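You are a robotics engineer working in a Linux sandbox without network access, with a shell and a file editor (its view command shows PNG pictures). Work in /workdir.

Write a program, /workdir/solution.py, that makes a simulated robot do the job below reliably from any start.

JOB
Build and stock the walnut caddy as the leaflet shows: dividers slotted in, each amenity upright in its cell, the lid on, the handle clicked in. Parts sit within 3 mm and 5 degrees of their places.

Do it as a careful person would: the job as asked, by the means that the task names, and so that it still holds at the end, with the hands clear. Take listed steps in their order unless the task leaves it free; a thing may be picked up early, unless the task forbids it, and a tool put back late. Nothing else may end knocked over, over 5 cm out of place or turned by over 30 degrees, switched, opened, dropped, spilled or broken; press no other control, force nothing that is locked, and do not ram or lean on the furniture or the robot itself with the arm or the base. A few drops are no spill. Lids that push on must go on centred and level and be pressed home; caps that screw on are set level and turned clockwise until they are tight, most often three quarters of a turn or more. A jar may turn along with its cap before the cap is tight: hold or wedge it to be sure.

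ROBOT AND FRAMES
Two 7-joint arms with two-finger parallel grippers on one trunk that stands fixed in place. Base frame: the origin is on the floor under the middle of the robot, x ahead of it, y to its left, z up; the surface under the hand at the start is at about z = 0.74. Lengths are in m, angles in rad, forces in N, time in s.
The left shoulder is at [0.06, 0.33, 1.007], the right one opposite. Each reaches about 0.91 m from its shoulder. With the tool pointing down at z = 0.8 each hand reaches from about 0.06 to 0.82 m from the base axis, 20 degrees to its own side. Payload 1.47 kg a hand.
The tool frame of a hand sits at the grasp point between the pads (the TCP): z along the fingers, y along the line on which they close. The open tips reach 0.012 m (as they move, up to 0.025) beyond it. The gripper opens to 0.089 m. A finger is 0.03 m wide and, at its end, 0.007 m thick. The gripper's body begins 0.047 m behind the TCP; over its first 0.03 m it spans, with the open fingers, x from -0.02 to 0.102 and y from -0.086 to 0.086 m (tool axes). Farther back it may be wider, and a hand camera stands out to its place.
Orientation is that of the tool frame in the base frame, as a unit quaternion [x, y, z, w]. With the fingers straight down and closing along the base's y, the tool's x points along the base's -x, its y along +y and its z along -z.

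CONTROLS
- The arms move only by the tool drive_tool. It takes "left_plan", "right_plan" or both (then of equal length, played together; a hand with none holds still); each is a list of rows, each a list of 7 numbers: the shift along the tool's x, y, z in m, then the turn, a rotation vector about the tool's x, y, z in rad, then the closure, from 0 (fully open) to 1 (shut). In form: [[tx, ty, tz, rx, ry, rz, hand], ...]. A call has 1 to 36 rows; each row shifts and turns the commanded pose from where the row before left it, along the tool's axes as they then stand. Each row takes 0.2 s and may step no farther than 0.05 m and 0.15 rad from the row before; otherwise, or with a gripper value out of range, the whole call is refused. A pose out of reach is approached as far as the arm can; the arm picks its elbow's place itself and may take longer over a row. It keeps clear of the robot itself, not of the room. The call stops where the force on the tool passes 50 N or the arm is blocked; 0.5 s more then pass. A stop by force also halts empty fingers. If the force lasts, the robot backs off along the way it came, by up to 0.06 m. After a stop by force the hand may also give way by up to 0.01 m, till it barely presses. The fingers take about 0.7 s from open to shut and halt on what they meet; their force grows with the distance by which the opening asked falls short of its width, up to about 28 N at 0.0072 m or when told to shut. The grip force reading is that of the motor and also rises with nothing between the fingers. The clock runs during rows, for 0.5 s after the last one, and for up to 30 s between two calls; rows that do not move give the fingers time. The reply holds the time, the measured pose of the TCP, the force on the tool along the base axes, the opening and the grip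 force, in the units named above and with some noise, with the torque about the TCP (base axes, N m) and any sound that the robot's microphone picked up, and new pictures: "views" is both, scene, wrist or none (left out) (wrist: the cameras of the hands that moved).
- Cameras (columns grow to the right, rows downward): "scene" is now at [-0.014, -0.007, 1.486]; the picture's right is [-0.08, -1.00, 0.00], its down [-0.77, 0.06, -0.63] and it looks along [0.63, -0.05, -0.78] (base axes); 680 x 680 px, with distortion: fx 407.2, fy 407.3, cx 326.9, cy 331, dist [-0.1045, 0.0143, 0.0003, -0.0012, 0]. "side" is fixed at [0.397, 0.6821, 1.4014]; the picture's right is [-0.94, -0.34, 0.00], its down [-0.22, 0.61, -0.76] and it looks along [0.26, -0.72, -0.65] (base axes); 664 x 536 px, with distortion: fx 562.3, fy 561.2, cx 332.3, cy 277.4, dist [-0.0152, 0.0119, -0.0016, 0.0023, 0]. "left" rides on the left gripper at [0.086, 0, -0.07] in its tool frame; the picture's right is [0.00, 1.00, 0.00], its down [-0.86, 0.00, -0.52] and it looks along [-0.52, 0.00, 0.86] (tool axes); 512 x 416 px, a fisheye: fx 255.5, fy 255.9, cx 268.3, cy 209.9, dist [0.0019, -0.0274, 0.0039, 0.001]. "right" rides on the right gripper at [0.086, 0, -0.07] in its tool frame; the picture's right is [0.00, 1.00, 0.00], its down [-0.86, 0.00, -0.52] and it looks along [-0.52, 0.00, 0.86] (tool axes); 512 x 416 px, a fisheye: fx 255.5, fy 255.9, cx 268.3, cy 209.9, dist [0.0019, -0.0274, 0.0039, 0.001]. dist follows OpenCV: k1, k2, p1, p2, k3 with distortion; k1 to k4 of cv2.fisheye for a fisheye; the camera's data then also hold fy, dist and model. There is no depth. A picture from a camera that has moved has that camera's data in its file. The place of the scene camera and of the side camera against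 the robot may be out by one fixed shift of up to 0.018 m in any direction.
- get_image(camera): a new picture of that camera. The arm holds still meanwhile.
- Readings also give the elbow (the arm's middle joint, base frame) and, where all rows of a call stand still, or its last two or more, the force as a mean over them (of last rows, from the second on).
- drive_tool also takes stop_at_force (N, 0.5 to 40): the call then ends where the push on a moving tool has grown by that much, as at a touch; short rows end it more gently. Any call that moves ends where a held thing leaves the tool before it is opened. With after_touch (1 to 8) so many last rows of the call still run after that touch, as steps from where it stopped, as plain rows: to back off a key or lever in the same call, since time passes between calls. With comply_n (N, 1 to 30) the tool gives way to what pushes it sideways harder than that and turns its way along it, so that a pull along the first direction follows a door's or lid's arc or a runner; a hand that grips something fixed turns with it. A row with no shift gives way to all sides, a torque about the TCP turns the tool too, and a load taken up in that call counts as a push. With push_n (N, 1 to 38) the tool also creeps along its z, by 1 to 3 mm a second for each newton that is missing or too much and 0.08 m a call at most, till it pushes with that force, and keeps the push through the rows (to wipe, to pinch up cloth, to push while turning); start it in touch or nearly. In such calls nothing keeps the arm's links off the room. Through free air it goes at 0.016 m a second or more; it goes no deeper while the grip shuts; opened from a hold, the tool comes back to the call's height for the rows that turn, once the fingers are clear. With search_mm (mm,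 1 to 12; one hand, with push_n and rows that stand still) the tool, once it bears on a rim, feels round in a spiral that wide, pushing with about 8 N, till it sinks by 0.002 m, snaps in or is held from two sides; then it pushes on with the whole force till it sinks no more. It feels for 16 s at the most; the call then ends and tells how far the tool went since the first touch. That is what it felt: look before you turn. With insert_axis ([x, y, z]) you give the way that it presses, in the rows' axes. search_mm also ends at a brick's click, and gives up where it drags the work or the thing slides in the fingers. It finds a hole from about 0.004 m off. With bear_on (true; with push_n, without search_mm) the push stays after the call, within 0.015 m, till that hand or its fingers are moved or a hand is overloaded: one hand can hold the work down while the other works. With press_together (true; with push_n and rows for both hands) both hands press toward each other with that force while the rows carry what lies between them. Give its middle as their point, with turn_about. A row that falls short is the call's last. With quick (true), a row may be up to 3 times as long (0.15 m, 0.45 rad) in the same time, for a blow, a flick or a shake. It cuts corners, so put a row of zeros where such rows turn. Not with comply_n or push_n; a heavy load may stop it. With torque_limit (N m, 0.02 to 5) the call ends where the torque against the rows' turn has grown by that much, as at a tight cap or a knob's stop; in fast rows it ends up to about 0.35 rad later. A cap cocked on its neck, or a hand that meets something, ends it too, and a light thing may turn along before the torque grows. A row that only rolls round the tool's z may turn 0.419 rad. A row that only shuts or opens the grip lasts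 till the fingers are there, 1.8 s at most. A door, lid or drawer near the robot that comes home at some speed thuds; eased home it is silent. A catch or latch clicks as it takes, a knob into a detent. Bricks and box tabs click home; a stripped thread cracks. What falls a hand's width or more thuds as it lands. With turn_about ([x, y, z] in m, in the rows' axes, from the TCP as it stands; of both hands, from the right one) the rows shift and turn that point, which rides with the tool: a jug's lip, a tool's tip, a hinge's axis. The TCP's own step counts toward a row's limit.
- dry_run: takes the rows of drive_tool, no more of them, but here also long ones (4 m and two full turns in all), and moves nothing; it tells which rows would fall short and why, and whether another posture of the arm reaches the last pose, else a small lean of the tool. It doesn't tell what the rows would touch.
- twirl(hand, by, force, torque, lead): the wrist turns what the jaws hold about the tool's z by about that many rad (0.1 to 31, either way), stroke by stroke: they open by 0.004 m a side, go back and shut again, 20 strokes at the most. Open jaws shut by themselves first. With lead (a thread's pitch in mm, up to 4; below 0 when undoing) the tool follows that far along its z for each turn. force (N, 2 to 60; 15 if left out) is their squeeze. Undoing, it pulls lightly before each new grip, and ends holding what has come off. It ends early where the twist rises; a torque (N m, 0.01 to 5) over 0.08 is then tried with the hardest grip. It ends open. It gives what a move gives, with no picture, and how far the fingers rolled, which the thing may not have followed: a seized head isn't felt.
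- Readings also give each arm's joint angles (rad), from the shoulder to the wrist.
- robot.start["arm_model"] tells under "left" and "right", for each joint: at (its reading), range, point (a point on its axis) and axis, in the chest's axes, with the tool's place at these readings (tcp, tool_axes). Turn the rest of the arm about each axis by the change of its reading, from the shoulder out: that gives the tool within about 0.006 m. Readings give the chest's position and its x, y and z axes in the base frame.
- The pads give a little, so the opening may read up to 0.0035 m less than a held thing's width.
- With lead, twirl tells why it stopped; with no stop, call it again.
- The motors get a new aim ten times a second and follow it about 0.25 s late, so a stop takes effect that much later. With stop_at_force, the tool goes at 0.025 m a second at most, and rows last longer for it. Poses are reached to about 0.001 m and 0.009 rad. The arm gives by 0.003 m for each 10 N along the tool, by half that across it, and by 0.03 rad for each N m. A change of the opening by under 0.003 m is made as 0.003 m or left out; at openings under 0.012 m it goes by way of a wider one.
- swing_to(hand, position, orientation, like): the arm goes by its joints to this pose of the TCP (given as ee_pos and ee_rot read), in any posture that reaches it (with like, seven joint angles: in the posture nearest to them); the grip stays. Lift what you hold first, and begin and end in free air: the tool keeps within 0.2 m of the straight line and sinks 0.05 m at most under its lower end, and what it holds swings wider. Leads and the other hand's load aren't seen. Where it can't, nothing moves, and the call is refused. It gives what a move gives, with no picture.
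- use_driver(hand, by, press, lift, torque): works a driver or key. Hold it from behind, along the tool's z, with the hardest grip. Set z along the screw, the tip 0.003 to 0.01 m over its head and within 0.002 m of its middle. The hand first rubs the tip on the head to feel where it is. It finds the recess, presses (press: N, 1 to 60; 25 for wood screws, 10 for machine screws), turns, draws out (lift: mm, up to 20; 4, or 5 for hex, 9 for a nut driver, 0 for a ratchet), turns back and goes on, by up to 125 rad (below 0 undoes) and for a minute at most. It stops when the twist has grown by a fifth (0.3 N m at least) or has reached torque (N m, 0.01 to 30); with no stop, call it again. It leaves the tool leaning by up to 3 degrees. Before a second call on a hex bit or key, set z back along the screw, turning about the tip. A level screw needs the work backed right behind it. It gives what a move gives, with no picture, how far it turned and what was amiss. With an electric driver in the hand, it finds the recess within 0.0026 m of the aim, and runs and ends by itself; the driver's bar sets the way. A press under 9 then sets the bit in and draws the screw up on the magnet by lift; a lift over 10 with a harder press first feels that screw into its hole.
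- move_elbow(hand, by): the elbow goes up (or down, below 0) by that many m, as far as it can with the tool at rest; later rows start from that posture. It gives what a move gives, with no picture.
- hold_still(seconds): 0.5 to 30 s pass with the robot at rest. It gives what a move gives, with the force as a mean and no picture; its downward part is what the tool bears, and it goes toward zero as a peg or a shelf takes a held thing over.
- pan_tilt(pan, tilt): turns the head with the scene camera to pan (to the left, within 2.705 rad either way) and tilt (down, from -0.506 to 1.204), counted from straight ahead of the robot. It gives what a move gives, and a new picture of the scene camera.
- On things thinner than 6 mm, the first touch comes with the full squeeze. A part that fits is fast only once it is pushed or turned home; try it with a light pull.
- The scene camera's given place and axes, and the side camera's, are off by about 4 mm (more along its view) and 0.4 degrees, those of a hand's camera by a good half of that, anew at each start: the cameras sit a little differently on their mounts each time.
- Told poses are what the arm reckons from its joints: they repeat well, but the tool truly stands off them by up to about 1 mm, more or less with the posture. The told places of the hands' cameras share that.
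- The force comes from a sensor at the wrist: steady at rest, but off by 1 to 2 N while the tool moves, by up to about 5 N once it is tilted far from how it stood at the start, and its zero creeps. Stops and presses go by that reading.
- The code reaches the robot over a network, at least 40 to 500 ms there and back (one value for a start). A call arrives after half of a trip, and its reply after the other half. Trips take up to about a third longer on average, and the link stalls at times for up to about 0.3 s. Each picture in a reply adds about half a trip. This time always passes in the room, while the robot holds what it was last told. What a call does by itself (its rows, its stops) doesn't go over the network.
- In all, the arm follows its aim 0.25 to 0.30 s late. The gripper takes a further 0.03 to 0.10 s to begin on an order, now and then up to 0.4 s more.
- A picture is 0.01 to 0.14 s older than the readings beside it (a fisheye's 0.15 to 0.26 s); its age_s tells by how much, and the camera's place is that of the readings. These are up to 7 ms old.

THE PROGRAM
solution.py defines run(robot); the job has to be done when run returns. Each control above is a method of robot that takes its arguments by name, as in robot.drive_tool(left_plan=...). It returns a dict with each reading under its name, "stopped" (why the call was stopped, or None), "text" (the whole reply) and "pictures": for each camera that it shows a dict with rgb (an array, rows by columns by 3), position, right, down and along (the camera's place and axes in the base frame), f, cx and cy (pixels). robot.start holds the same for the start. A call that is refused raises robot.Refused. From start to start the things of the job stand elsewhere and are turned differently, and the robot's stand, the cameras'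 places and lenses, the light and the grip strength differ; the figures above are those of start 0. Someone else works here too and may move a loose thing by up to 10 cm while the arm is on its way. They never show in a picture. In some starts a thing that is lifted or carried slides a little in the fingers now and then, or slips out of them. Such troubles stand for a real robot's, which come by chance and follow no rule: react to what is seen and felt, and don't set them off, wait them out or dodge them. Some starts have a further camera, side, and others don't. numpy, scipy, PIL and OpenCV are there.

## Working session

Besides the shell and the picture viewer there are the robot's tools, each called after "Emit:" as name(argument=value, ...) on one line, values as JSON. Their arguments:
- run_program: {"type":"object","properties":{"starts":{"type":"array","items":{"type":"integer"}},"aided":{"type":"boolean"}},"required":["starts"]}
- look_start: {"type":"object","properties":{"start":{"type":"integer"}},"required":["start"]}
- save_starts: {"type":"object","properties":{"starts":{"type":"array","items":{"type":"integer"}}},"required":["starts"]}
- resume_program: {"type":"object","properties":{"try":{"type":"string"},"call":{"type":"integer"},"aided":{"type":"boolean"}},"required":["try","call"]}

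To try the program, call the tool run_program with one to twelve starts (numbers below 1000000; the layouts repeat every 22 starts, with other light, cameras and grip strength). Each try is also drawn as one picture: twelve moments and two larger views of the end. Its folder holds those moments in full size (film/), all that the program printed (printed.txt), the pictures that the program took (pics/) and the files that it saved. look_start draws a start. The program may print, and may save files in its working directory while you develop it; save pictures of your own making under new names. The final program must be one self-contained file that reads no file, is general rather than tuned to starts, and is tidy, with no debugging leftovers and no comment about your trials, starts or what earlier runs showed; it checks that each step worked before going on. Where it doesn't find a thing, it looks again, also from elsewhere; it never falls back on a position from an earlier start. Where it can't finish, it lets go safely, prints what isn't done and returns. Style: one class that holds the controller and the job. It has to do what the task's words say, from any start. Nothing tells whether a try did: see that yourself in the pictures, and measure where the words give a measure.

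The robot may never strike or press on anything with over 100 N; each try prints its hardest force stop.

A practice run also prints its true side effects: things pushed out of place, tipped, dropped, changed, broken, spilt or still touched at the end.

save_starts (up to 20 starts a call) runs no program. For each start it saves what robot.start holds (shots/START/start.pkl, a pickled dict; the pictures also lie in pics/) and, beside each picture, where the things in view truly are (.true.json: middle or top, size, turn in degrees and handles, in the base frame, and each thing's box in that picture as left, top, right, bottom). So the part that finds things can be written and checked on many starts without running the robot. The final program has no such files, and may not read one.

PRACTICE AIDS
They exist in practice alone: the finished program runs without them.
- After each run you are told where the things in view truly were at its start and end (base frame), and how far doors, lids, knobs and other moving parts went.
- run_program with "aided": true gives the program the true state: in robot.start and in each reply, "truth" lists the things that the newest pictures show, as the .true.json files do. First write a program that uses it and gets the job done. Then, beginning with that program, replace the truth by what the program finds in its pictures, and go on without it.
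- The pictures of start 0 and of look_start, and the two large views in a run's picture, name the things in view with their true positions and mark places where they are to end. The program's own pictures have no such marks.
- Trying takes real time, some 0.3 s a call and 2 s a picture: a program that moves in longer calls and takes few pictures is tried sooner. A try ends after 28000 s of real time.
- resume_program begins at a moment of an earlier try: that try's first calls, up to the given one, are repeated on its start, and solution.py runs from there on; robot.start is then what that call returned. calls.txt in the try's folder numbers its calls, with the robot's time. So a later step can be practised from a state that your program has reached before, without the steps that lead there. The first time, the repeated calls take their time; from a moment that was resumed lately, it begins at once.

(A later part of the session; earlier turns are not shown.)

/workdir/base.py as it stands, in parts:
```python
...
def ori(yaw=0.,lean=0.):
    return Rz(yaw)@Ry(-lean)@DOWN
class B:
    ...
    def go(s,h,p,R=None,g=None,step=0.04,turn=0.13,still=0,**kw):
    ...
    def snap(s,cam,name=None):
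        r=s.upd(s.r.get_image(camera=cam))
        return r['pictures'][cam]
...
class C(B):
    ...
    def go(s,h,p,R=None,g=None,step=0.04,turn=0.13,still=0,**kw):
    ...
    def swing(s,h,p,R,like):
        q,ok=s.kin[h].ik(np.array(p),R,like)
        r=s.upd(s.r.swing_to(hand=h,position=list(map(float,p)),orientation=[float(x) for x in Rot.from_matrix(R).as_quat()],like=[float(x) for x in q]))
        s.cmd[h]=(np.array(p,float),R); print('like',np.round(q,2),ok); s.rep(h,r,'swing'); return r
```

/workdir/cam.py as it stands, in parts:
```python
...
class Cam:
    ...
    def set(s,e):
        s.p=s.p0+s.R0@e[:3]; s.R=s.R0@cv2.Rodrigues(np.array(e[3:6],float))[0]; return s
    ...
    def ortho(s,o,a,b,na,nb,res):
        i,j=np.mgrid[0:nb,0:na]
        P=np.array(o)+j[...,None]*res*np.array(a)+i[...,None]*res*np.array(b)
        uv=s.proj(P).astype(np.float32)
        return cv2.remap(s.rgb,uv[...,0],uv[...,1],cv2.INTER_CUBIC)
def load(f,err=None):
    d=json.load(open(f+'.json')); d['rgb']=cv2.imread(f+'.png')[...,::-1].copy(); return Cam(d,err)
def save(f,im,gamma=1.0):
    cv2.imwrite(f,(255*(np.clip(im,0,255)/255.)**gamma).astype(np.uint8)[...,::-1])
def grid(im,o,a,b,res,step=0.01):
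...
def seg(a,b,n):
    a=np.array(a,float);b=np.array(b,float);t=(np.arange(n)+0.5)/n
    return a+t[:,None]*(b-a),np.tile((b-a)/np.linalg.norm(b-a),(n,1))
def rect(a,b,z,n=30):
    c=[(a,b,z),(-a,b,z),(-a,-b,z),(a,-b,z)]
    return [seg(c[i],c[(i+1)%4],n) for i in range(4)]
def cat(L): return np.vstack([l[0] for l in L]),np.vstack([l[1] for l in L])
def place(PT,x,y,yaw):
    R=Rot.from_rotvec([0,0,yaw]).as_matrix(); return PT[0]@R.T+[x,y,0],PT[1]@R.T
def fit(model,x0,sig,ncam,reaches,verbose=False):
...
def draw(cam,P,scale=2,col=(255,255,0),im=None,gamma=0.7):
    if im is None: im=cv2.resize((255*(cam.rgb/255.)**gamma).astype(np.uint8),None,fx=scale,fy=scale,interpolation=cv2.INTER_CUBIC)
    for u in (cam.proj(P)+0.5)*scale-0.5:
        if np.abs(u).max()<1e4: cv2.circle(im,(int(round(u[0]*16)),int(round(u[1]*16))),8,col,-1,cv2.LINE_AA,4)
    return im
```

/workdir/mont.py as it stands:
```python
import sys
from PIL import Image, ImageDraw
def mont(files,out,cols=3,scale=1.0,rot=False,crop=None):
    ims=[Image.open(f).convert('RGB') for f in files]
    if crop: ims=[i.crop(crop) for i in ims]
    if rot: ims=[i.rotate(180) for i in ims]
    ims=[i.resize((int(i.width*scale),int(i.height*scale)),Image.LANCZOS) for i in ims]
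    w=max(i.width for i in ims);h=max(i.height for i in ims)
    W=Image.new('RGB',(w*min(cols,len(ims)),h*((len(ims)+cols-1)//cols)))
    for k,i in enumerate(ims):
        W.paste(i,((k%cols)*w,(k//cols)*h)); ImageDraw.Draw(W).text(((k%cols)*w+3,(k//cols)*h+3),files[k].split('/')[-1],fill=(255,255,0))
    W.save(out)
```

View /workdir/v/a.png

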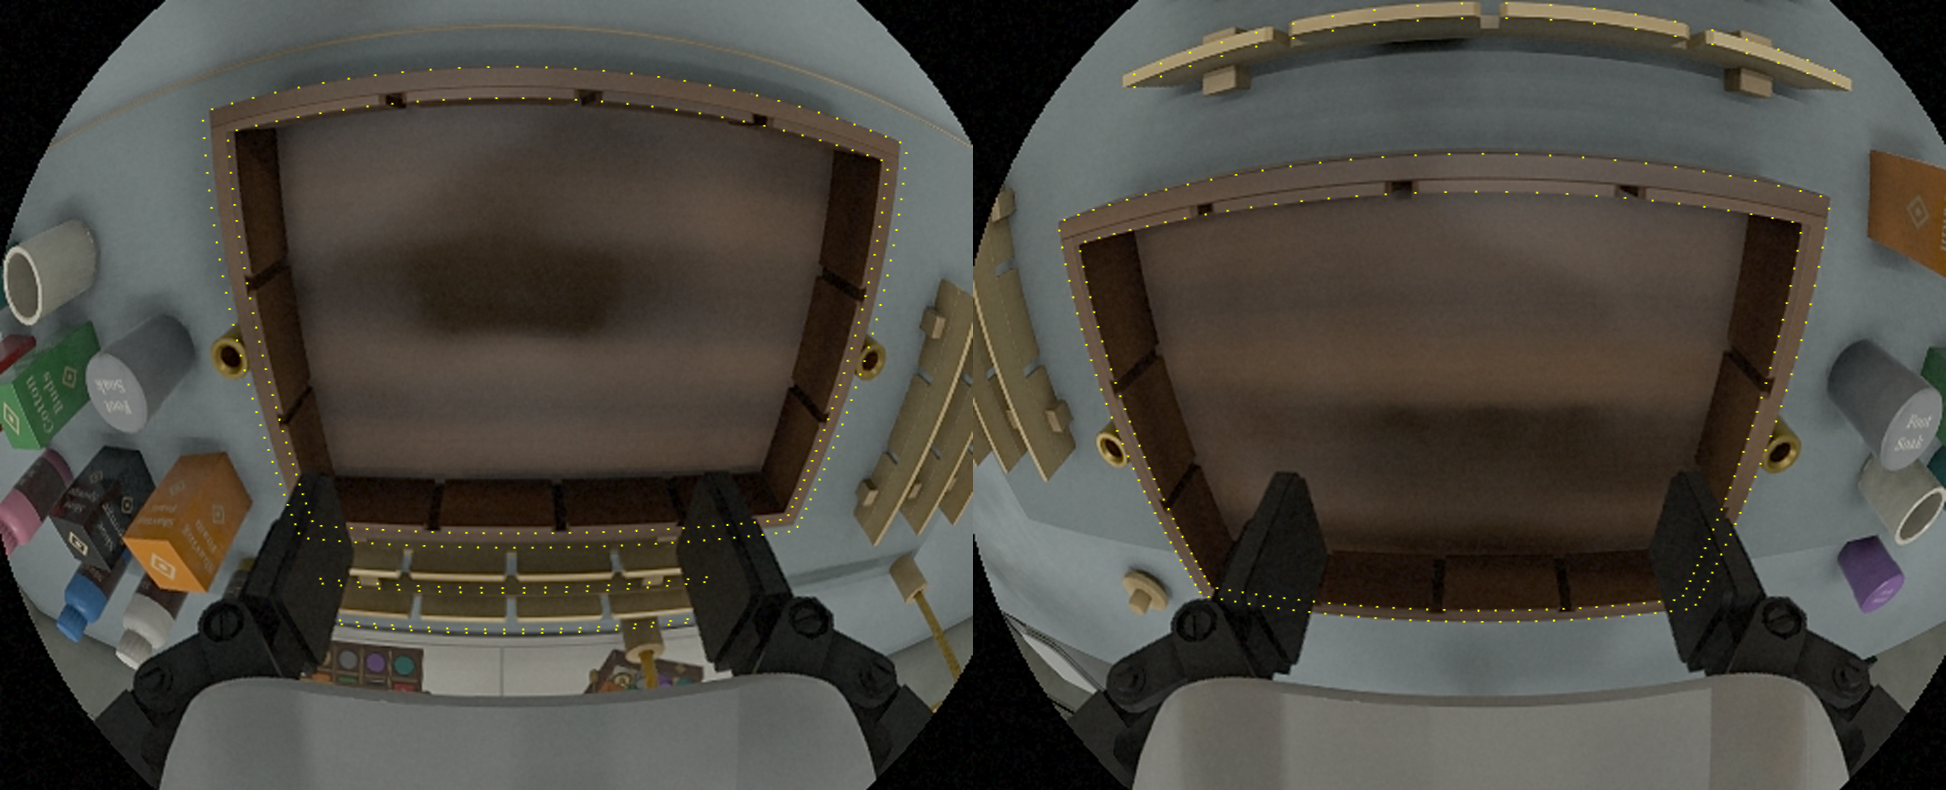

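```bash
cd /workdir && cat > e1.py <<'E'
def run(robot):
    b=C(robot)
    like=[-1.0,0.8,1.7,2.1,-0.7,1.3,-2.6]
    b.swing('left',[0.45,0.30,1.0],ori(),like)
    b.swing('right',[0.45,-0.30,1.0],ori(),like)
    b.snap('scene')
    W=dict(views='wrist',still=2)
    b.go('right',[0.50,-0.2,0.98],ori(),**W)
    b.go('right',[0.58,0.035,0.92],ori(),**W)
    b.go('right',[0.58,0.055,0.85],ori(),**W)
    b.go('right',[0.56,0.02,0.90],ori(-1.57),**W)
    b.go('right',[0.58,0.055,0.82],ori(-1.57),**W)
    b.go('right',[0.52,0.055,0.92],ori(-3.14),**W)
    b.go('right',[0.55,0.055,0.83],ori(-3.14),**W)
    b.go('right',[0.55,0.0,0.90],ori(-1.57,0.5),**W)
    b.go('right',[0.52,0.05,0.90],ori(0,-0.5),**W)
    b.go('right',[0.52,0.05,0.90],ori(0,0.4),**W)
    b.go('right',[0.56,-0.06,0.90],ori(0,0),**W)
    b.go('right',[0.62,-0.06,0.86],ori(0,0),**W)
    b.go('right',[0.53,-0.2,0.86],ori(0,0),**W)
    b.go('right',[0.68,-0.2,0.9],ori(0,0),**W)
    b.go('right',[0.50,-0.3,0.98],ori())
    b.go('left',[0.45,0.27,0.85],ori(),**W)
    b.go('left',[0.40,0.27,0.80],ori(),**W)
    b.go('left',[0.36,0.27,0.80],ori(0,0.5),**W)
    b.go('left',[0.43,0.27,0.80],ori(1.57,0),**W)
    b.go('left',[0.60,0.30,0.90],ori(),**W)
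    b.go('left',[0.62,0.30,0.83],ori(),**W)
    b.go('left',[0.62,0.25,0.95],ori(0,0.4),**W)
    b.go('left',[0.72,0.25,0.98],ori(0,0.5),**W)
    b.go('left',[0.66,0.15,0.9],ori(0,0.4),**W)
    b.go('left',[0.66,0.36,0.9],ori(0,0.4),**W)
    b.go('left',[0.62,0.2,0.95],ori(1.57,0),**W)
    b.go('left',[0.56,0.06,0.85],ori(1.57,0),**W)
    b.go('left',[0.66,0.08,0.85],ori(1.57,0),**W)
    b.go('left',[0.58,0.06,0.86],ori(0,0),**W)
    b.go('left',[0.54,0.06,0.86],ori(3.14,0),**W) if 0 else None
    b.go('left',[0.4,0.12,0.92],ori(0,0),**W)
    b.go('right',[0.4,-0.06,0.98],ori(-0.0,0))
    b.go('right',[0.4,-0.1,0.98],ori(0,0))
    b.go('left',[0.4,0.12,0.92],ori(1.57,0))
    b.swing('right',[0.4,-0.06,1.0],ori(1.57,1.0),[-1.0,0.8,1.7,2.1,-1.7,1.3,2.0])
    for g in (0,0.55,1):
        b.go('left',[0.4,0.12,0.92],ori(1.57,0),g=g,still=5)
        b.snap('right');b.snap('left')
    b.go('left',[0.4,0.12,0.92],ori(0,0),g=0.55,still=5)
    b.snap('right');b.snap('scene')
E
cat base.py e1.py > solution.py
```

```text
(no output)
```

Emit:
run_program(starts=[0])

```text
start 0: the program ran to its end; ended at 122 s after 49 calls; force stops 0; side effects: none; picture: runs/007_start0/film.png
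truly, at the start (base frame, m): long divider middle [0.68, 0.035, 0.767], turned -90.0 degrees; long divider middle [0.718, 0.035, 0.767], turned -90.0 degrees; short divider middle [0.605, 0.345, 0.767], turned 0.0 degrees; short divider middle [0.605, 0.3, 0.767], turned 0.0 degrees; short divider middle [0.605, 0.255, 0.767], turned 0.0 degrees; mouth rinse middle [0.731, -0.272, 0.798], turned -110.0 degrees; hair balm middle [0.731, -0.128, 0.798], turned -95.0 degrees; bath foam middle [0.655, -0.293, 0.798], turned 106.0 degrees; hand cream middle [0.731, -0.2, 0.798], turned -65.0 degrees; sewing kit carton middle [0.569, -0.272, 0.785], turned -97.0 degrees; shoe sponge carton middle [0.65, -0.2, 0.785], turned -92.0 degrees; cotton buds carton middle [0.569, -0.2, 0.785], turned -87.0 degrees; shaving foam carton middle [0.65, -0.128, 0.785], turned -82.0 degrees; face scrub pot middle [0.509, -0.252, 0.775], turned -52.0 degrees; body butter pot middle [0.428, -0.223, 0.763], turned -104.0 degrees; foot soak pot middle [0.569, -0.128, 0.775], turned -90.0 degrees
truly, at the end (base frame, m): long divider middle [0.68, 0.035, 0.767], turned -90.0 degrees; long divider middle [0.718, 0.035, 0.767], turned -90.0 degrees; short divider middle [0.605, 0.345, 0.767], turned 0.0 degrees; short divider middle [0.605, 0.3, 0.767], turned 0.0 degrees; short divider middle [0.605, 0.255, 0.767], turned 0.0 degrees; mouth rinse middle [0.731, -0.272, 0.798], turned -110.0 degrees; hair balm middle [0.731, -0.128, 0.798], turned -95.0 degrees; bath foam middle [0.655, -0.293, 0.798], turned 106.0 degrees; hand cream middle [0.731, -0.2, 0.798], turned -65.0 degrees; sewing kit carton middle [0.569, -0.272, 0.785], turned -97.0 degrees; shoe sponge carton middle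 [0.65, -0.2, 0.785], turned -92.0 degrees; cotton buds carton middle [0.569, -0.2, 0.785], turned -87.0 degrees; shaving foam carton middle [0.681, -0.151, 0.785], turned -80.0 degrees; face scrub pot middle [0.509, -0.252, 0.775], turned -52.0 degrees; body butter pot middle [0.428, -0.223, 0.763], turned -104.0 degrees; foot soak pot middle [0.569, -0.128, 0.775], turned -90.0 degrees
-7. -1.  3.]  [0.6, 0.8, 0.0] 0.0888 [-2.513, -0.108, 2.66, 2.122, -0.012, 0.527, -2.971] 
 l t71.3 [0.72 0.25 0.98] e [0.3 0.1 0. ] [-6.  5.  0.]  [0.6, 0.5, 0.2] 0.0888 [-2.705, -0.354, 2.801, 1.758, 0.101, 0.555, -3.068] 
 l t73.5 [0.66 0.15 0.9 ] e [0.2 0.2 0.1] [-1. -1.  4.]  [0.5, 0.7, 0.0] 0.0888 [-2.461, -0.389, 2.749, 1.913, 0.03, 0.489, -2.82] 
 l t75.5 [0.66 0.36 0.9 ] e [ -0.7 -49.1  -0.1] [10. -1. 10.]  [0.2, 0.6, -0.4] 0.0888 [-3.012, -0.278, 3.047, 2.047, -0.01, 0.417, -3.081] ['left hand out of reach, approached as far as the arm can: row 5 (row 5: joint 1, 3, 7 at its end (1 is at the shoulder); short by 0.014 m and 0.017 rad)']
 l t79.6 [0.62 0.2  0.95] e [ 0.8 -0.1 -0.4] [ 1. -1.  6.]  [0.2, 0.4, 0.0] 0.0888 [-2.349, -0.454, 2.445, 1.604, 0.305, 1.196, -1.532] 
 l t82.0 [0.56 0.06 0.85] e [ 1.6 -0.5 -0.9] [ 1. -1.  4.]  [-0.3, 0.0, -0.1] 0.0888 [-2.117, -0.543, 2.522, 1.768, 0.374, 0.951, -1.314] 
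 l t84.0 [0.66 0.08 0.85] e [ 1.4  0.1 -0.9] [ 1. -1.  4.]  [-0.1, 0.2, 0.0] 0.0888 [-2.382, -0.817, 2.59, 1.304, 0.431, 1.14, -1.396] 
 l t88.1 [0.58 0.06 0.86] e [ 1.9 -0.9 -0.4] [ 0. -4.  6.]  [-0.1, -0.3, -0.2] 0.0888 [-2.304, -0.539, 2.71, 1.677, 0.26, 0.979, -2.82] 
 l t90.5 [0.4  0.12 0.92] e [ 1.5 -1.6 -1. ] [2. 0. 8.]  [-0.1, -0.1, 0.1] 0.0888 [-2.0, 0.197, 2.574, 2.363, -0.133, 0.949, -2.473] 
 r t93.7 [ 0.4  -0.06  0.98] e [ 0.6 -0.2 -1.7] [ 0.  0. -4.]  [-0.3, 0.4, 0.1] 0.0888 [-1.208, 0.335, 1.991, 2.131, -0.332, 1.173, -2.199] 
 r t95.0 [ 0.4  -0.1   0.98] e [-0.3 -0.4 -0.8] [ 2. -2. -2.]  [-0.6, 0.7, 0.0] 0.0888 [-1.328, 0.478, 2.075, 2.204, -0.445, 1.215, -2.175] 
 l t98.4 [0.4  0.12 0.92] e [ 1.7 -1.6 -0.5] [ 3. -0.  4.]  [0.0, -0.1, -0.1] 0.0888 [-2.047, 0.192, 2.62, 2.361, -0.119, 0.951, -0.918] 
like [-1.31  1.57  1.8   2.54 -0.98  0.76  2.66] True
swing r t105.6 [ 0.4  -0.06  1.  ] e [ 0.4 -0.3 -0.2] [ 1. -1.  5.]  [-0.1, 0.1, 0.1] 0.0888 [-1.328, 1.508, 1.792, 2.55, -0.913, 0.716, 2.613] 
 l t107.8 [0.4  0.12 0.92] e [ 1.7 -1.7 -0.5] [ 3. -0.  4.]  [0.0, 0.0, -0.1] 0.0888 [-2.047, 0.192, 2.62, 2.361, -0.12, 0.951, -0.916] 
 l t111.3 [0.4  0.12 0.92] e [ 1.7 -1.7 -0.5] [ 3. -0.  4.]  [-0.1, 0.0, 0.0] 0.0403 [-2.047, 0.192, 2.62, 2.361, -0.12, 0.951, -0.916] 
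 l t114.8 [0.4  0.12 0.92] e [ 1.7 -1.7 -0.5] [ 3. -0.  4.]  [0.0, 0.0, 0.0] 0.0 [-2.047, 0.192, 2.62, 2.361, -0.12, 0.951, -0.916] 
 l t120.3 [0.4  0.12 0.92] e [ 1.4 -1.3 -0.5] [-2. -2.  6.]  [0.2, -0.1, 0.1] 0.04 [-1.904, 0.215, 2.482, 2.365, -0.161, 0.951, -2.452]
```

```bash
cd /workdir; head -22 runs/007*/printed.txt | cut -c1-200; ls runs/007*/pics/*.png | xargs -n1 basename | tr '\n' ' '
```

```text
like [-1.64  0.82  2.07  2.18 -0.7   1.46 -2.45] True
swing l t4.3 [0.45 0.3  1.  ] e [ 0.   0.  -0.2] [ 4. -2.  2.]  [0.0, 0.1, 0.0] 0.0888 [-1.62, 0.852, 2.065, 2.183, -0.733, 1.485, -2.428] 
like [-1.65  0.82  2.07  2.18 -0.7   1.46 -2.45] True
swing r t8.8 [ 0.45 -0.3   1.  ] e [-0.3 -0.2  0. ] [ 4. -4.  0.]  [0.3, 0.0, -0.1] 0.0888 [-1.627, 0.857, 2.066, 2.187, -0.73, 1.48, -2.431] 
 r t11.2 [ 0.5  -0.2   0.98] e [-0.3  0.1  0.1] [ 2.  2. -2.]  [0.2, -0.1, -0.1] 0.0888 [-1.19, 0.674, 1.772, 2.007, -0.675, 1.351, -2.332] 
 r t14.0 [0.58  0.035 0.92 ] e [-0.4 -0.3 -0.6] [ 2.  0. -2.]  [-0.3, 0.1, 0.2] 0.0888 [-0.044, 0.908, 1.105, 1.283, -0.794, 1.405, -2.133] 
 r t15.8 [0.58  0.055 0.85 ] e [-0.3  0.4 -0.8] [2. 0. 0.]  [-0.3, 0.3, 0.2] 0.0888 [0.009, 1.019, 1.054, 1.299, -0.874, 1.302, -2.08] 
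 r t19.9 [0.56 0.02 0.9 ] e [ 0.  -0.1 -0.8] [ 1. -4.  2.]  [0.0, 0.1, 0.1] 0.0888 [-0.037, 0.724, 0.902, 1.489, -0.59, 1.211, -0.623] 
 r t21.9 [0.58  0.055 0.82 ] e [-0.1 -0.1 -1.6] [ 1. -4.  2.]  [0.0, 0.1, 0.2] 0.0888 [0.108, 0.939, 0.81, 1.346, -0.696, 1.145, -0.579] 
 r t25.9 [0.52  0.055 0.92 ] e [-0.3  0.  -1.1] [ 4. -2.  2.]  [-0.1, 0.0, 0.0] 0.0888 [0.19, 0.564, 0.66, 1.534, -0.363, 1.166, 0.915] 
 r t28.0 [0.55  0.055 0.83 ] e [ 0.   0.2 -1. ] [0. 0. 0.]  [-0.1, 0.2, 0.2] 0.0888 [0.241, 0.745, 0.571, 1.497, -0.442, 1.03, 0.918] 
 r t32.1 [0.55 0.   0.9 ] e [-0.3  0.5 -1. ] [-3.  2. -4.]  [-0.1, 0.3, 0.2] 0.0888 [0.398, 0.881, 0.642, 1.073, -0.773, 1.751, -0.588] 
 r t36.3 [0.52 0.05 0.9 ] e [-0.5  0.  -1.1] [0. 3. 0.]  [-0.4, -0.1, 0.0] 0.0888 [0.213, 1.169, 1.063, 0.747, -0.546, 1.878, -2.236] 
 r t39.2 [0.52 0.05 0.9 ] e [-0.6  0.  -1.2] [-2. -1. -0.]  [0.0, 0.1, -0.1] 0.0888 [-0.178, 0.616, 1.122, 1.874, -1.094, 0.97, -1.695] 
 r t41.4 [ 0.56 -0.06  0.9 ] e [-0.2 -0.4 -0.8] [ 0. -2. -4.]  [0.1, 0.4, 0.3] 0.0888 [-0.422, 0.771, 1.213, 1.688, -0.763, 1.239, -2.169] 
 r t43.2 [ 0.62 -0.06  0.86] e [-0.1 -0.3 -0.9] [ 0. -2. -4.]  [-0.3, 0.0, 0.2] 0.0888 [-0.26, 0.929, 1.066, 1.447, -0.831, 1.255, -2.244] 
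 r t45.7 [ 0.53 -0.2   0.86] e [-0.2  0.3 -0.9] [ 0. -2. -4.]  [0.0, 0.3, 0.2] 0.0888 [-0.935, 0.681, 1.354, 2.077, -0.785, 1.052, -2.32] 
 r t47.9 [ 0.68 -0.2   0.9 ] e [ 0.   0.6 -0.8] [ 0.  0. -4.]  [0.0, 0.4, -0.2] 0.0888 [-0.456, 0.916, 1.082, 1.325, -0.799, 1.356, -2.525] 
 r t50.9 [ 0.5  -0.3   0.98] e [ 0.2  0.8 -0.7] [ 0.  0. -4.]  [-0.2, 0.1, 0.2] 0.0888 [-1.532, 0.604, 1.845, 2.08, -0.604, 1.3, -2.588] 
 l t53.0 [0.45 0.27 0.85] e [-0.3  0.2  0.4] [ 6. -2.  0.]  [0.0, -0.1, 0.0] 0.0888 [-1.443, 0.819, 1.686, 2.407, -0.955, 1.105, -2.283] 
 l t54.8 [0.4  0.27 0.8 ] e [-0.5 -0.4  0.2] [-2.  2.  0.]  [-0.1, 0.4, 0.3] 0.0888 [-1.52, 0.822, 1.63, 2.601, -1.08, 0.976, -2.192] 
 l t57.5 [0.36 0.27 0.8 ] e [-0.3  0.  -0.3] [ 2.  1. -1.]  [0.6, 0.9, 0.4] 0.0888 [-2.244, 0.417, 2.152, 2.962, -1.911, 0.298, -1.431] 
000_left.png 000_right.png 000_scene.png 000_side.png 004_scene.png 005_right.png 006_right.png 007_right.png 009_right.png 010_right.png 012_right.png 013_right.png 015_right.png 016_right.png 018_right.png 019_right.png 021_right.png 022_right.png 023_right.png 026_left.png 028_left.png 029_left.png 030_left.png 032_left.png 033_left.png 035_left.png 036_left.png 037_left.png 039_left.png 040_left.png 042_left.png 043_left.png 044_left.png 046_left.png 054_right.png 055_left.png 058_right.png 059_left.png 061_right.png 062_left.png 065_right.png 066_scene.png 
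```

```bash
cd /workdir && cat > t.py <<'E'
from cam import *
np.set_printoptions(precision=2,suppress=True,linewidth=200)
d='runs/007_start0/pics/'
cams=[load(d+f'{i:03d}_right') for i in (6,7,9,10,12,13,15,16,18,19)]
N=len(cams)
def tray(x):
    return place(cat(rect(x[3],x[4],x[7])+rect(x[5],x[6],x[7])),*x[:3])
def divs(x):
    L=[]
    for cx in(0.68,0.718):
        for s in(-1,1): L.append(seg((cx+s*0.002,-0.065,0.782),(cx+s*0.002,0.135,0.782),20))
    return cat(L)
def model(x,i):
    c=cams[i].set(x[8:14])
    if len(x)>14: c.p=c.p+x[14+3*i:17+3*i]
    return (c,*tray(x))
x0=[0.558,0.055,0,0.085,0.111,0.076,0.102,0.785]+[0]*6
x,s=fit(model,x0,[0.01]*8+[0.003]*3+[0.005]*3,N,[8,8,6,4,3,2,2],True)
print(x*1000);print(s*1000)
x,s=fit(model,list(x)+[0]*3*N,[0.01]*8+[0.003]*3+[0.005]*3+[0.0003]*3*N,N,[2,2,2],True)
print(x[:14]*1000);print(s[:14]*1000);print(x[14:].reshape(-1,3).T*1000)
np.save('v/x.npy',x)
ims=[]
for i in (3,8):
    c,P,T=model(x,i); ims.append(draw(c,np.r_[P,divs(x)[0]],1.9))
save('v/a.png',np.hstack(ims))
E
python3 t.py; python3 -c "
from mont import mont
d='runs/007_start0/pics/'
mont([d+n+'.png' for n in ('054_right','058_right','061_right','065_right','028_left','029_left')],'v/b.png',3,1.25)
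"
```

```text
med [0.58, 0.14, 0.21, 0.2, 0.11, 0.4, 0.19, 0.58, 0.24, 0.52]
[558.69  53.95  -2.43  84.76 110.62  75.79 101.71 792.24  -0.99   0.92  -4.31  -2.75  -0.46   6.52]
[0.04 0.05 0.91 0.09 0.12 0.09 0.1  0.23 0.19 0.18 0.2  0.64 0.83 0.82]
med [0.17, 0.12, 0.19, 0.12, 0.11, 0.2, 0.13, 0.29, 0.09, 0.17]
[558.64  53.82  -2.35  84.55 110.54  75.72 101.63 792.7   -0.84   1.04  -4.5   -3.71  -1.01   6.34]
[0.12 0.12 1.61 0.18 0.22 0.16 0.2  0.5  0.29 0.32 0.41 0.81 1.28 1.41]
[[-0.46 -0.23 -0.   -0.17  0.2  -0.03 -0.14  0.23  0.17  0.43]
 [ 0.52 -0.15  0.16 -0.17 -0.14  0.02 -0.08  0.22 -0.08 -0.31]
 [-0.02  0.14  0.09 -0.01 -0.   -0.32 -0.18  0.06  0.27 -0.02]]
```

View /workdir/v/a.png

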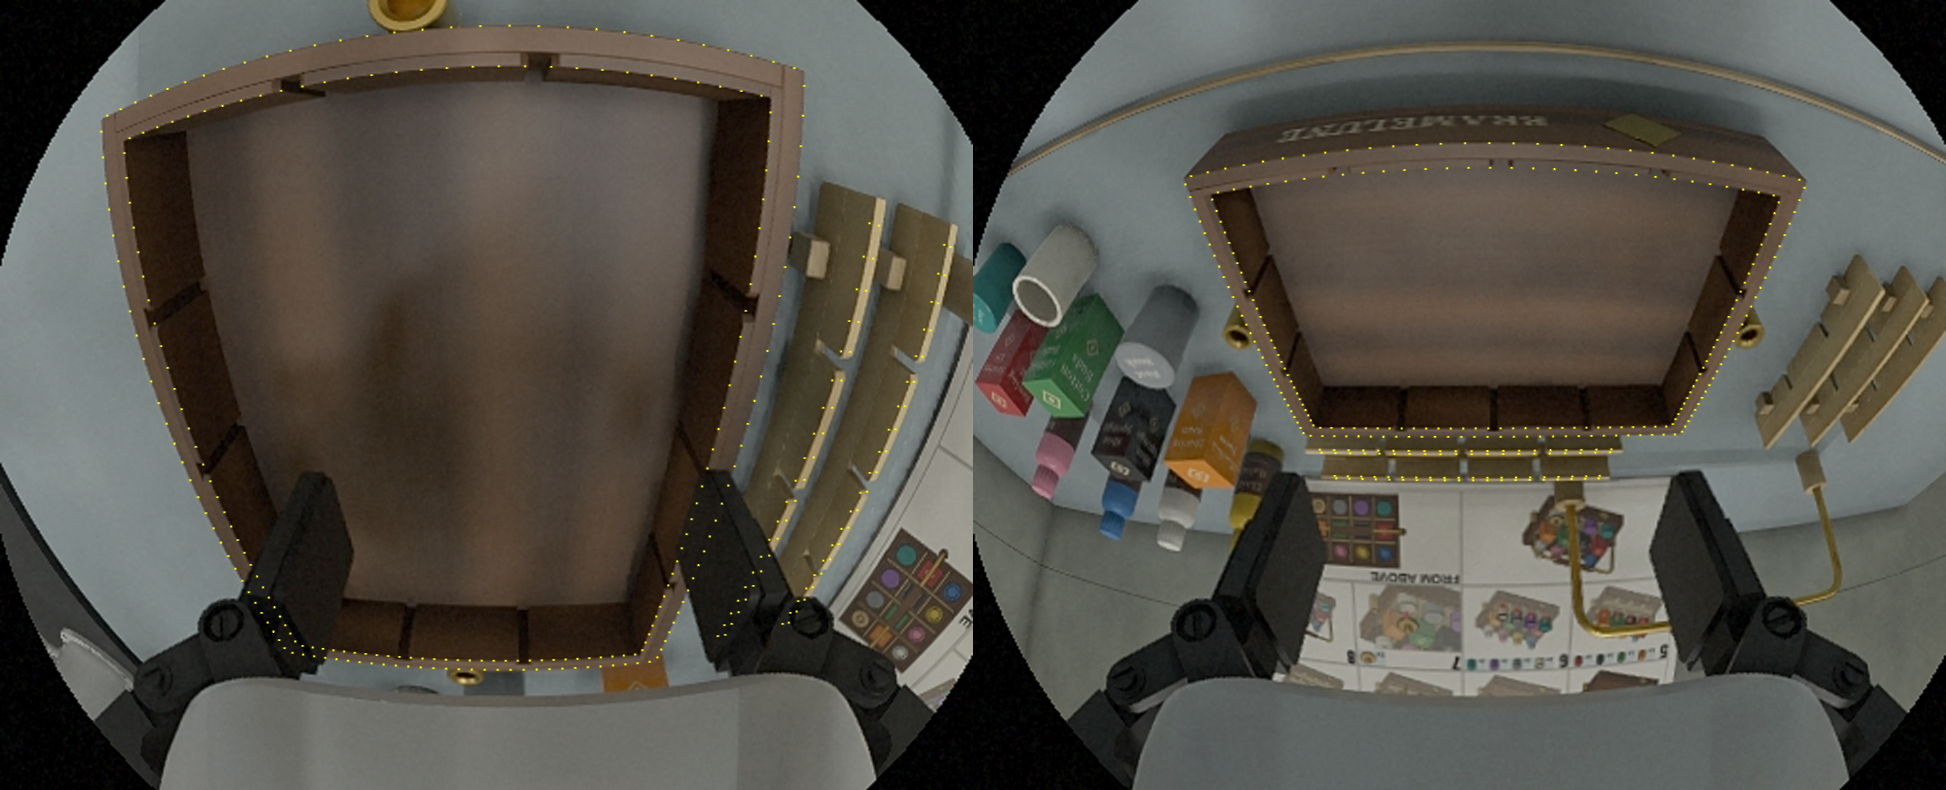

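View /workdir/v/b.png

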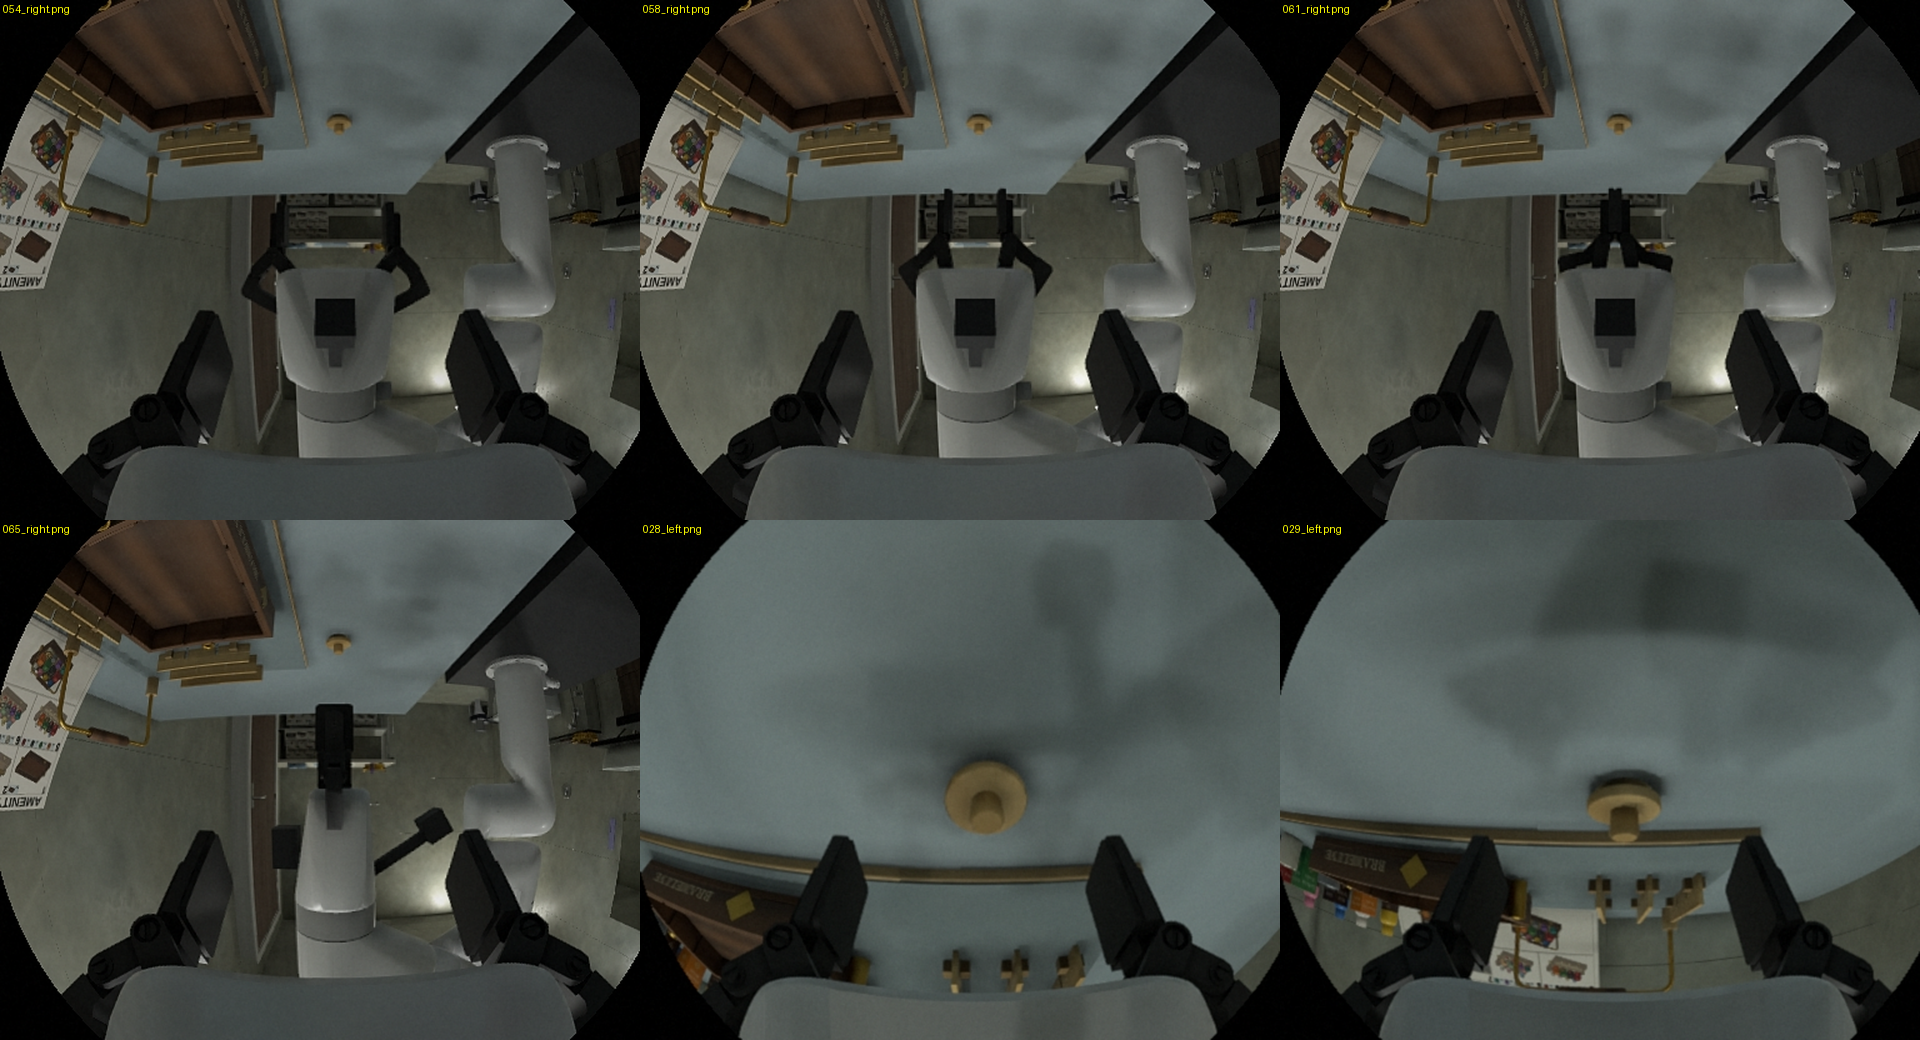

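```bash
cd /workdir && cat > t.py <<'E'
from cam import *
np.set_printoptions(precision=2,suppress=True,linewidth=200)
d='runs/007_start0/pics/'
e=np.load('v/x.npy')[8:14]
c=load(d+'007_right',e)
o=(0.5586+0.076,0.10,0.80);a=(0,-1,0);b=(0,0,-1)
A=grid(c.ortho(o,a,b,950,480,0.0001)*np.uint8(2),o,a,b,0.0001,0.01)
c=load(d+'010_right',e)
o=(0.60,0.175,0.792);a=(0,-1,0);b=(-1,0,0)
o=(0.51,0.18,0.792);a=(1,0,0);b=(0,-1,0)
B=grid(c.ortho(o,a,b,950,480,0.0001)*np.uint8(2),o,a,b,0.0001,0.01)
c=load(d+'010_right',e)
o=(0.678,0.145,0.79);a=(0,-1,0);b=(0,0,-1)
C=grid(c.ortho(o,a,b,950,480,0.0001),o,a,b,0.0001,0.01)
c=load(d+'013_right',e)
o=(0.5586-0.076,0.01,0.80);a=(0,1,0);b=(0,0,-1)
D=grid(c.ortho(o,a,b,950,480,0.0001)*np.uint8(2),o,a,b,0.0001,0.01)
save('v/a.png',np.vstack([np.hstack([A,B]),np.hstack([C,D])]),0.7)
ims=[]
for n,y in(('054',0.105),('058',0.105),('061',0.105),('065',0.095)):
    c=load(d+n+'_right',e)
    o=(0.30,y,1.14);a=(1,0,0);b=(0,0,-1)
    ims.append(grid(c.ortho(o,a,b,480,630,0.0004),o,a,b,0.0004,0.02))
save('v/b.png',np.hstack(ims),0.55)
E
python3 t.py
```

```text
(no output)
```

View /workdir/v/a.png

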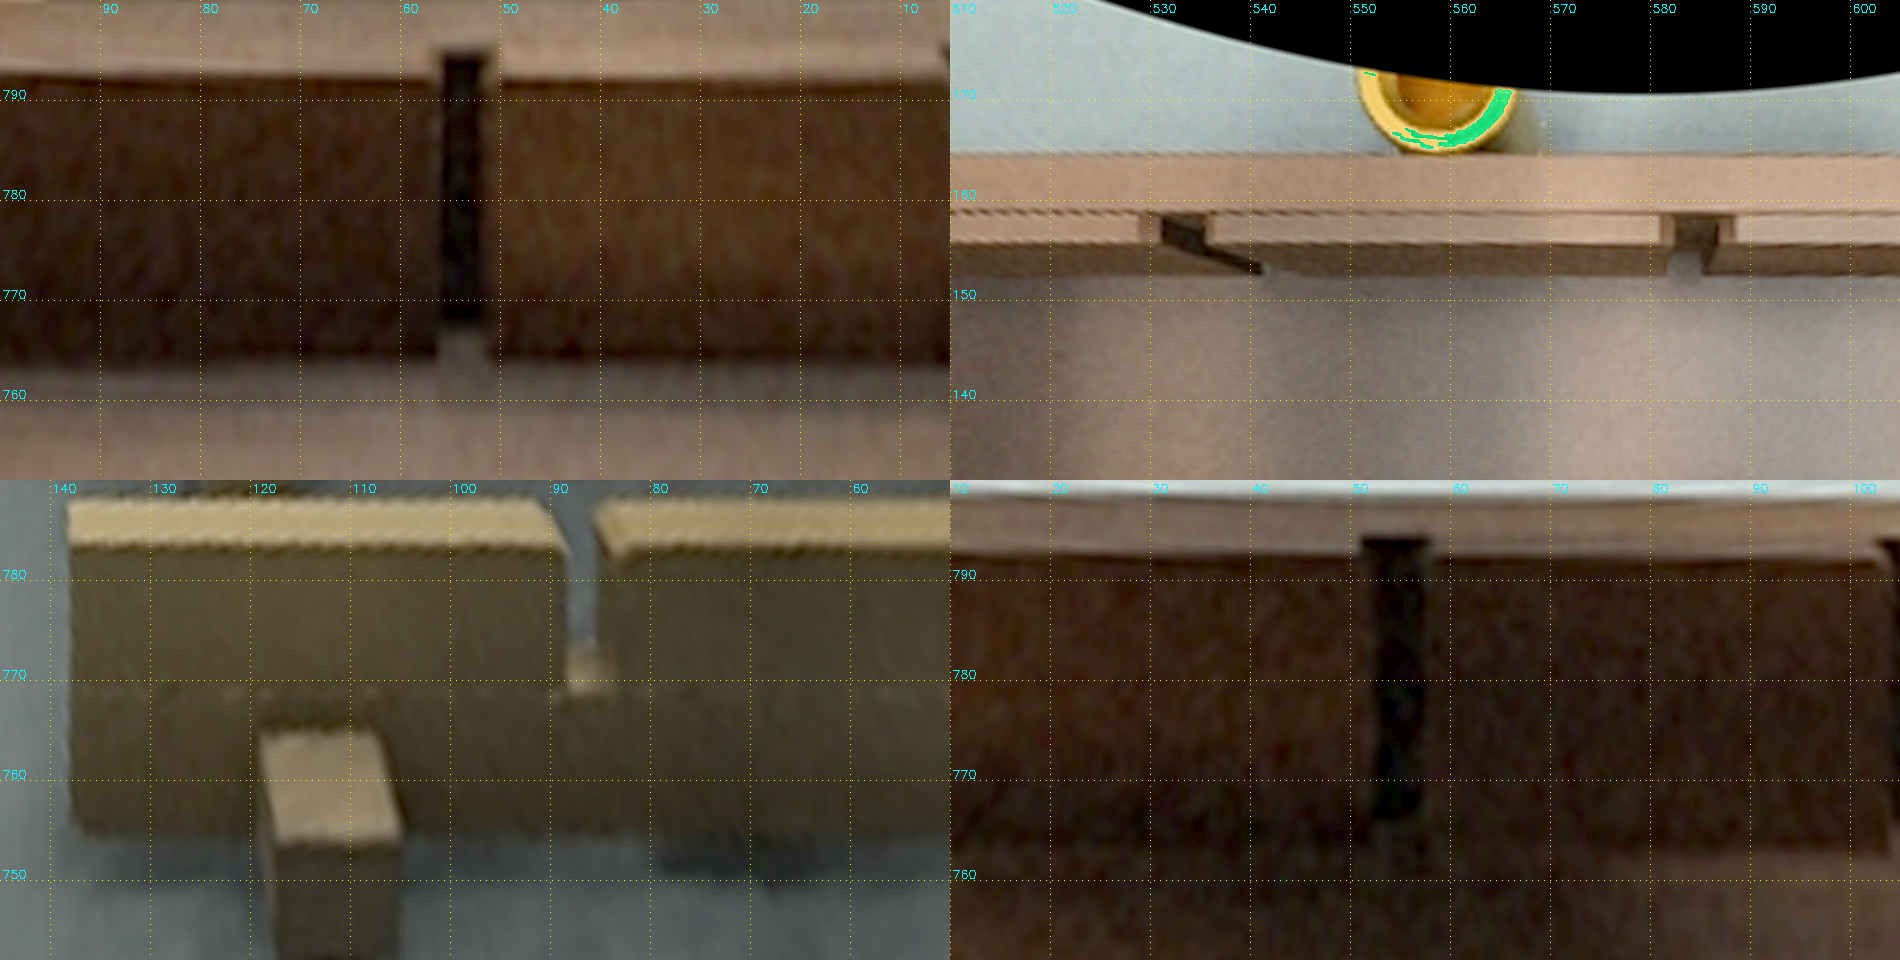

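View /workdir/v/b.png

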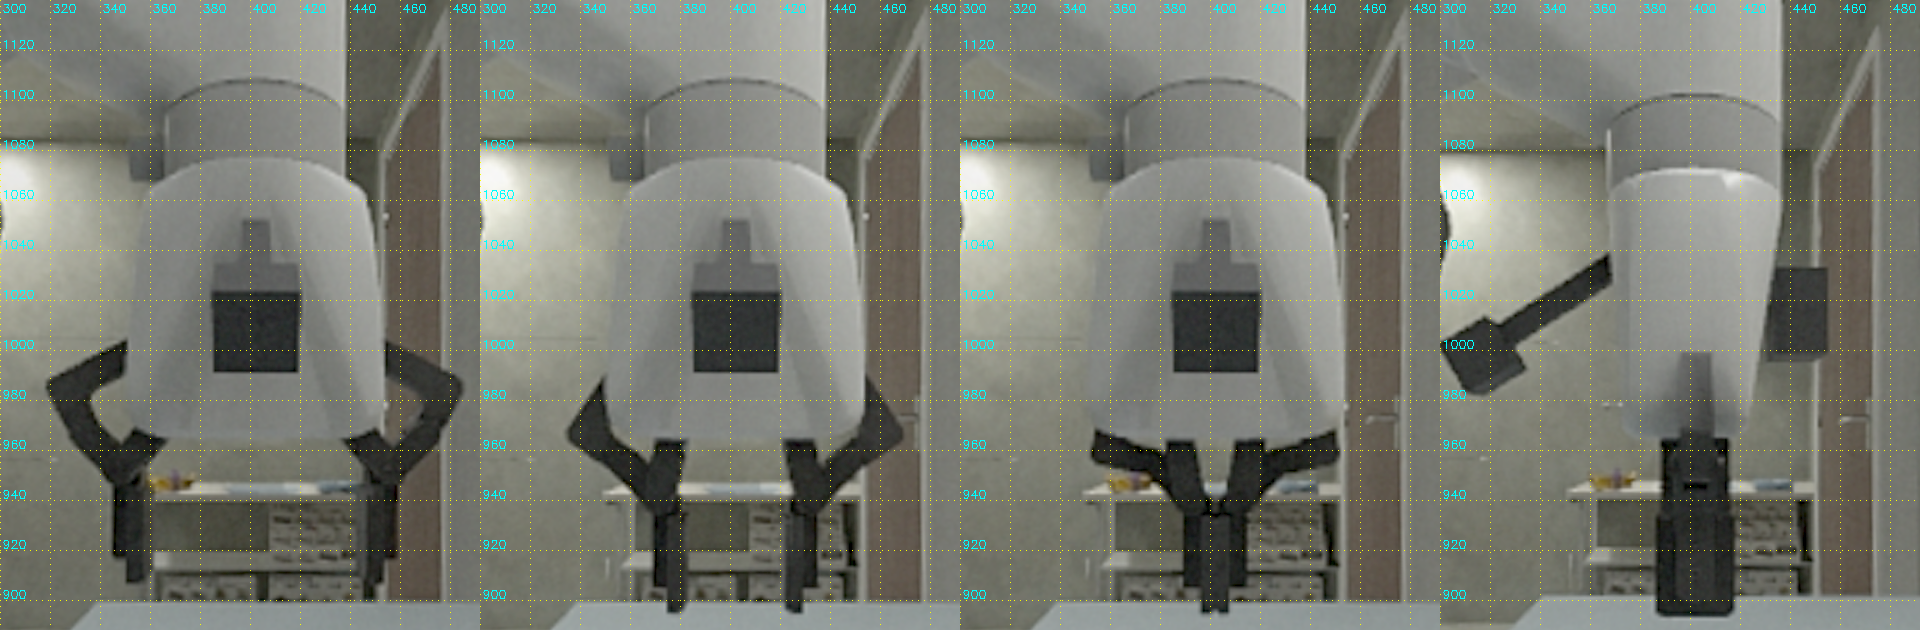

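```bash
cd /workdir && cat > t.py <<'E'
from cam import *
np.set_printoptions(precision=2,suppress=True,linewidth=200)
d='runs/007_start0/pics/'
cams=[load(d+f'{i:03d}_left') for i in (42,44,46,43,32,33,40)]
N=len(cams)
def tray(x):
    return place(cat(rect(0.085,0.111,x[3])+rect(0.076,0.102,x[3])),*x[:3])
def divs(x):
    L=[]
    for cx in(0.68,0.718):
        for s in(-1,1): L.append(seg((cx+s*0.002,-0.065,0.782),(cx+s*0.002,0.135,0.782),20))
    for cy in(0.255,0.3,0.345):
        for s in(-1,1): L.append(seg((0.53,cy+s*0.002,0.782),(0.68,cy+s*0.002,0.782),20))
    return cat(L)
def model(x,i):
    c=cams[i].set(x[4:10])
    if len(x)>10: c.p=c.p+x[10+3*i:13+3*i]
    return (c,*cat([tray(x),divs(x)]))
x0=[0.5586,0.054,0,0.792]+[0]*6
x,s=fit(model,x0,[0.001]*4+[0.003]*3+[0.005]*3,N,[8,8,6,4,3,2,2],True)
print(x*1000);print(s*1000)
x,s=fit(model,list(x)+[0]*3*N,[0.01]*4+[0.003]*3+[0.005]*3+[0.0003]*3*N,N,[2,2,2],True)
print(x[:10]*1000);print(s[:10]*1000);print(x[10:].reshape(-1,3).T*1000)
e=x[4:10];np.save('v/el.npy',e)
ims=[]
for n in('036','037'):
    c=load(d+n+'_left',e)
    o=(0.765,0.39,0.93);a=(0,-1,0);b=(0,0,-1)
    ims.append(grid(c.ortho(o,a,b,960,640,0.0003),o,a,b,0.0003,0.02))
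save('v/a.png',np.hstack(ims),0.7)
E
python3 t.py
```

```text
med [0.16, 0.22, 0.18, 0.51, 0.37, 1.03, 0.3]
[557.77  54.56  -0.07 792.26  -2.23  -0.63  -1.81  -1.82   3.74   0.67]
[0.08 0.07 0.64 0.12 0.15 0.16 0.11 0.61 0.68 0.4 ]
med [0.14, 0.15, 0.18, 0.2, 0.23, 0.24, 0.19]
[557.92  54.69   0.38 791.91  -2.28  -0.44  -1.3   -0.84   4.32  -0.02]
[0.13 0.13 0.94 0.14 0.21 0.22 0.21 0.73 0.75 0.59]
[[ 0.14 -0.19 -0.02  0.43  0.05 -0.36  0.27]
 [-0.2  -0.03 -0.06  0.46  0.22  0.73  0.26]
 [ 0.2   0.08  0.02  0.06 -0.05 -0.58  0.28]]
```

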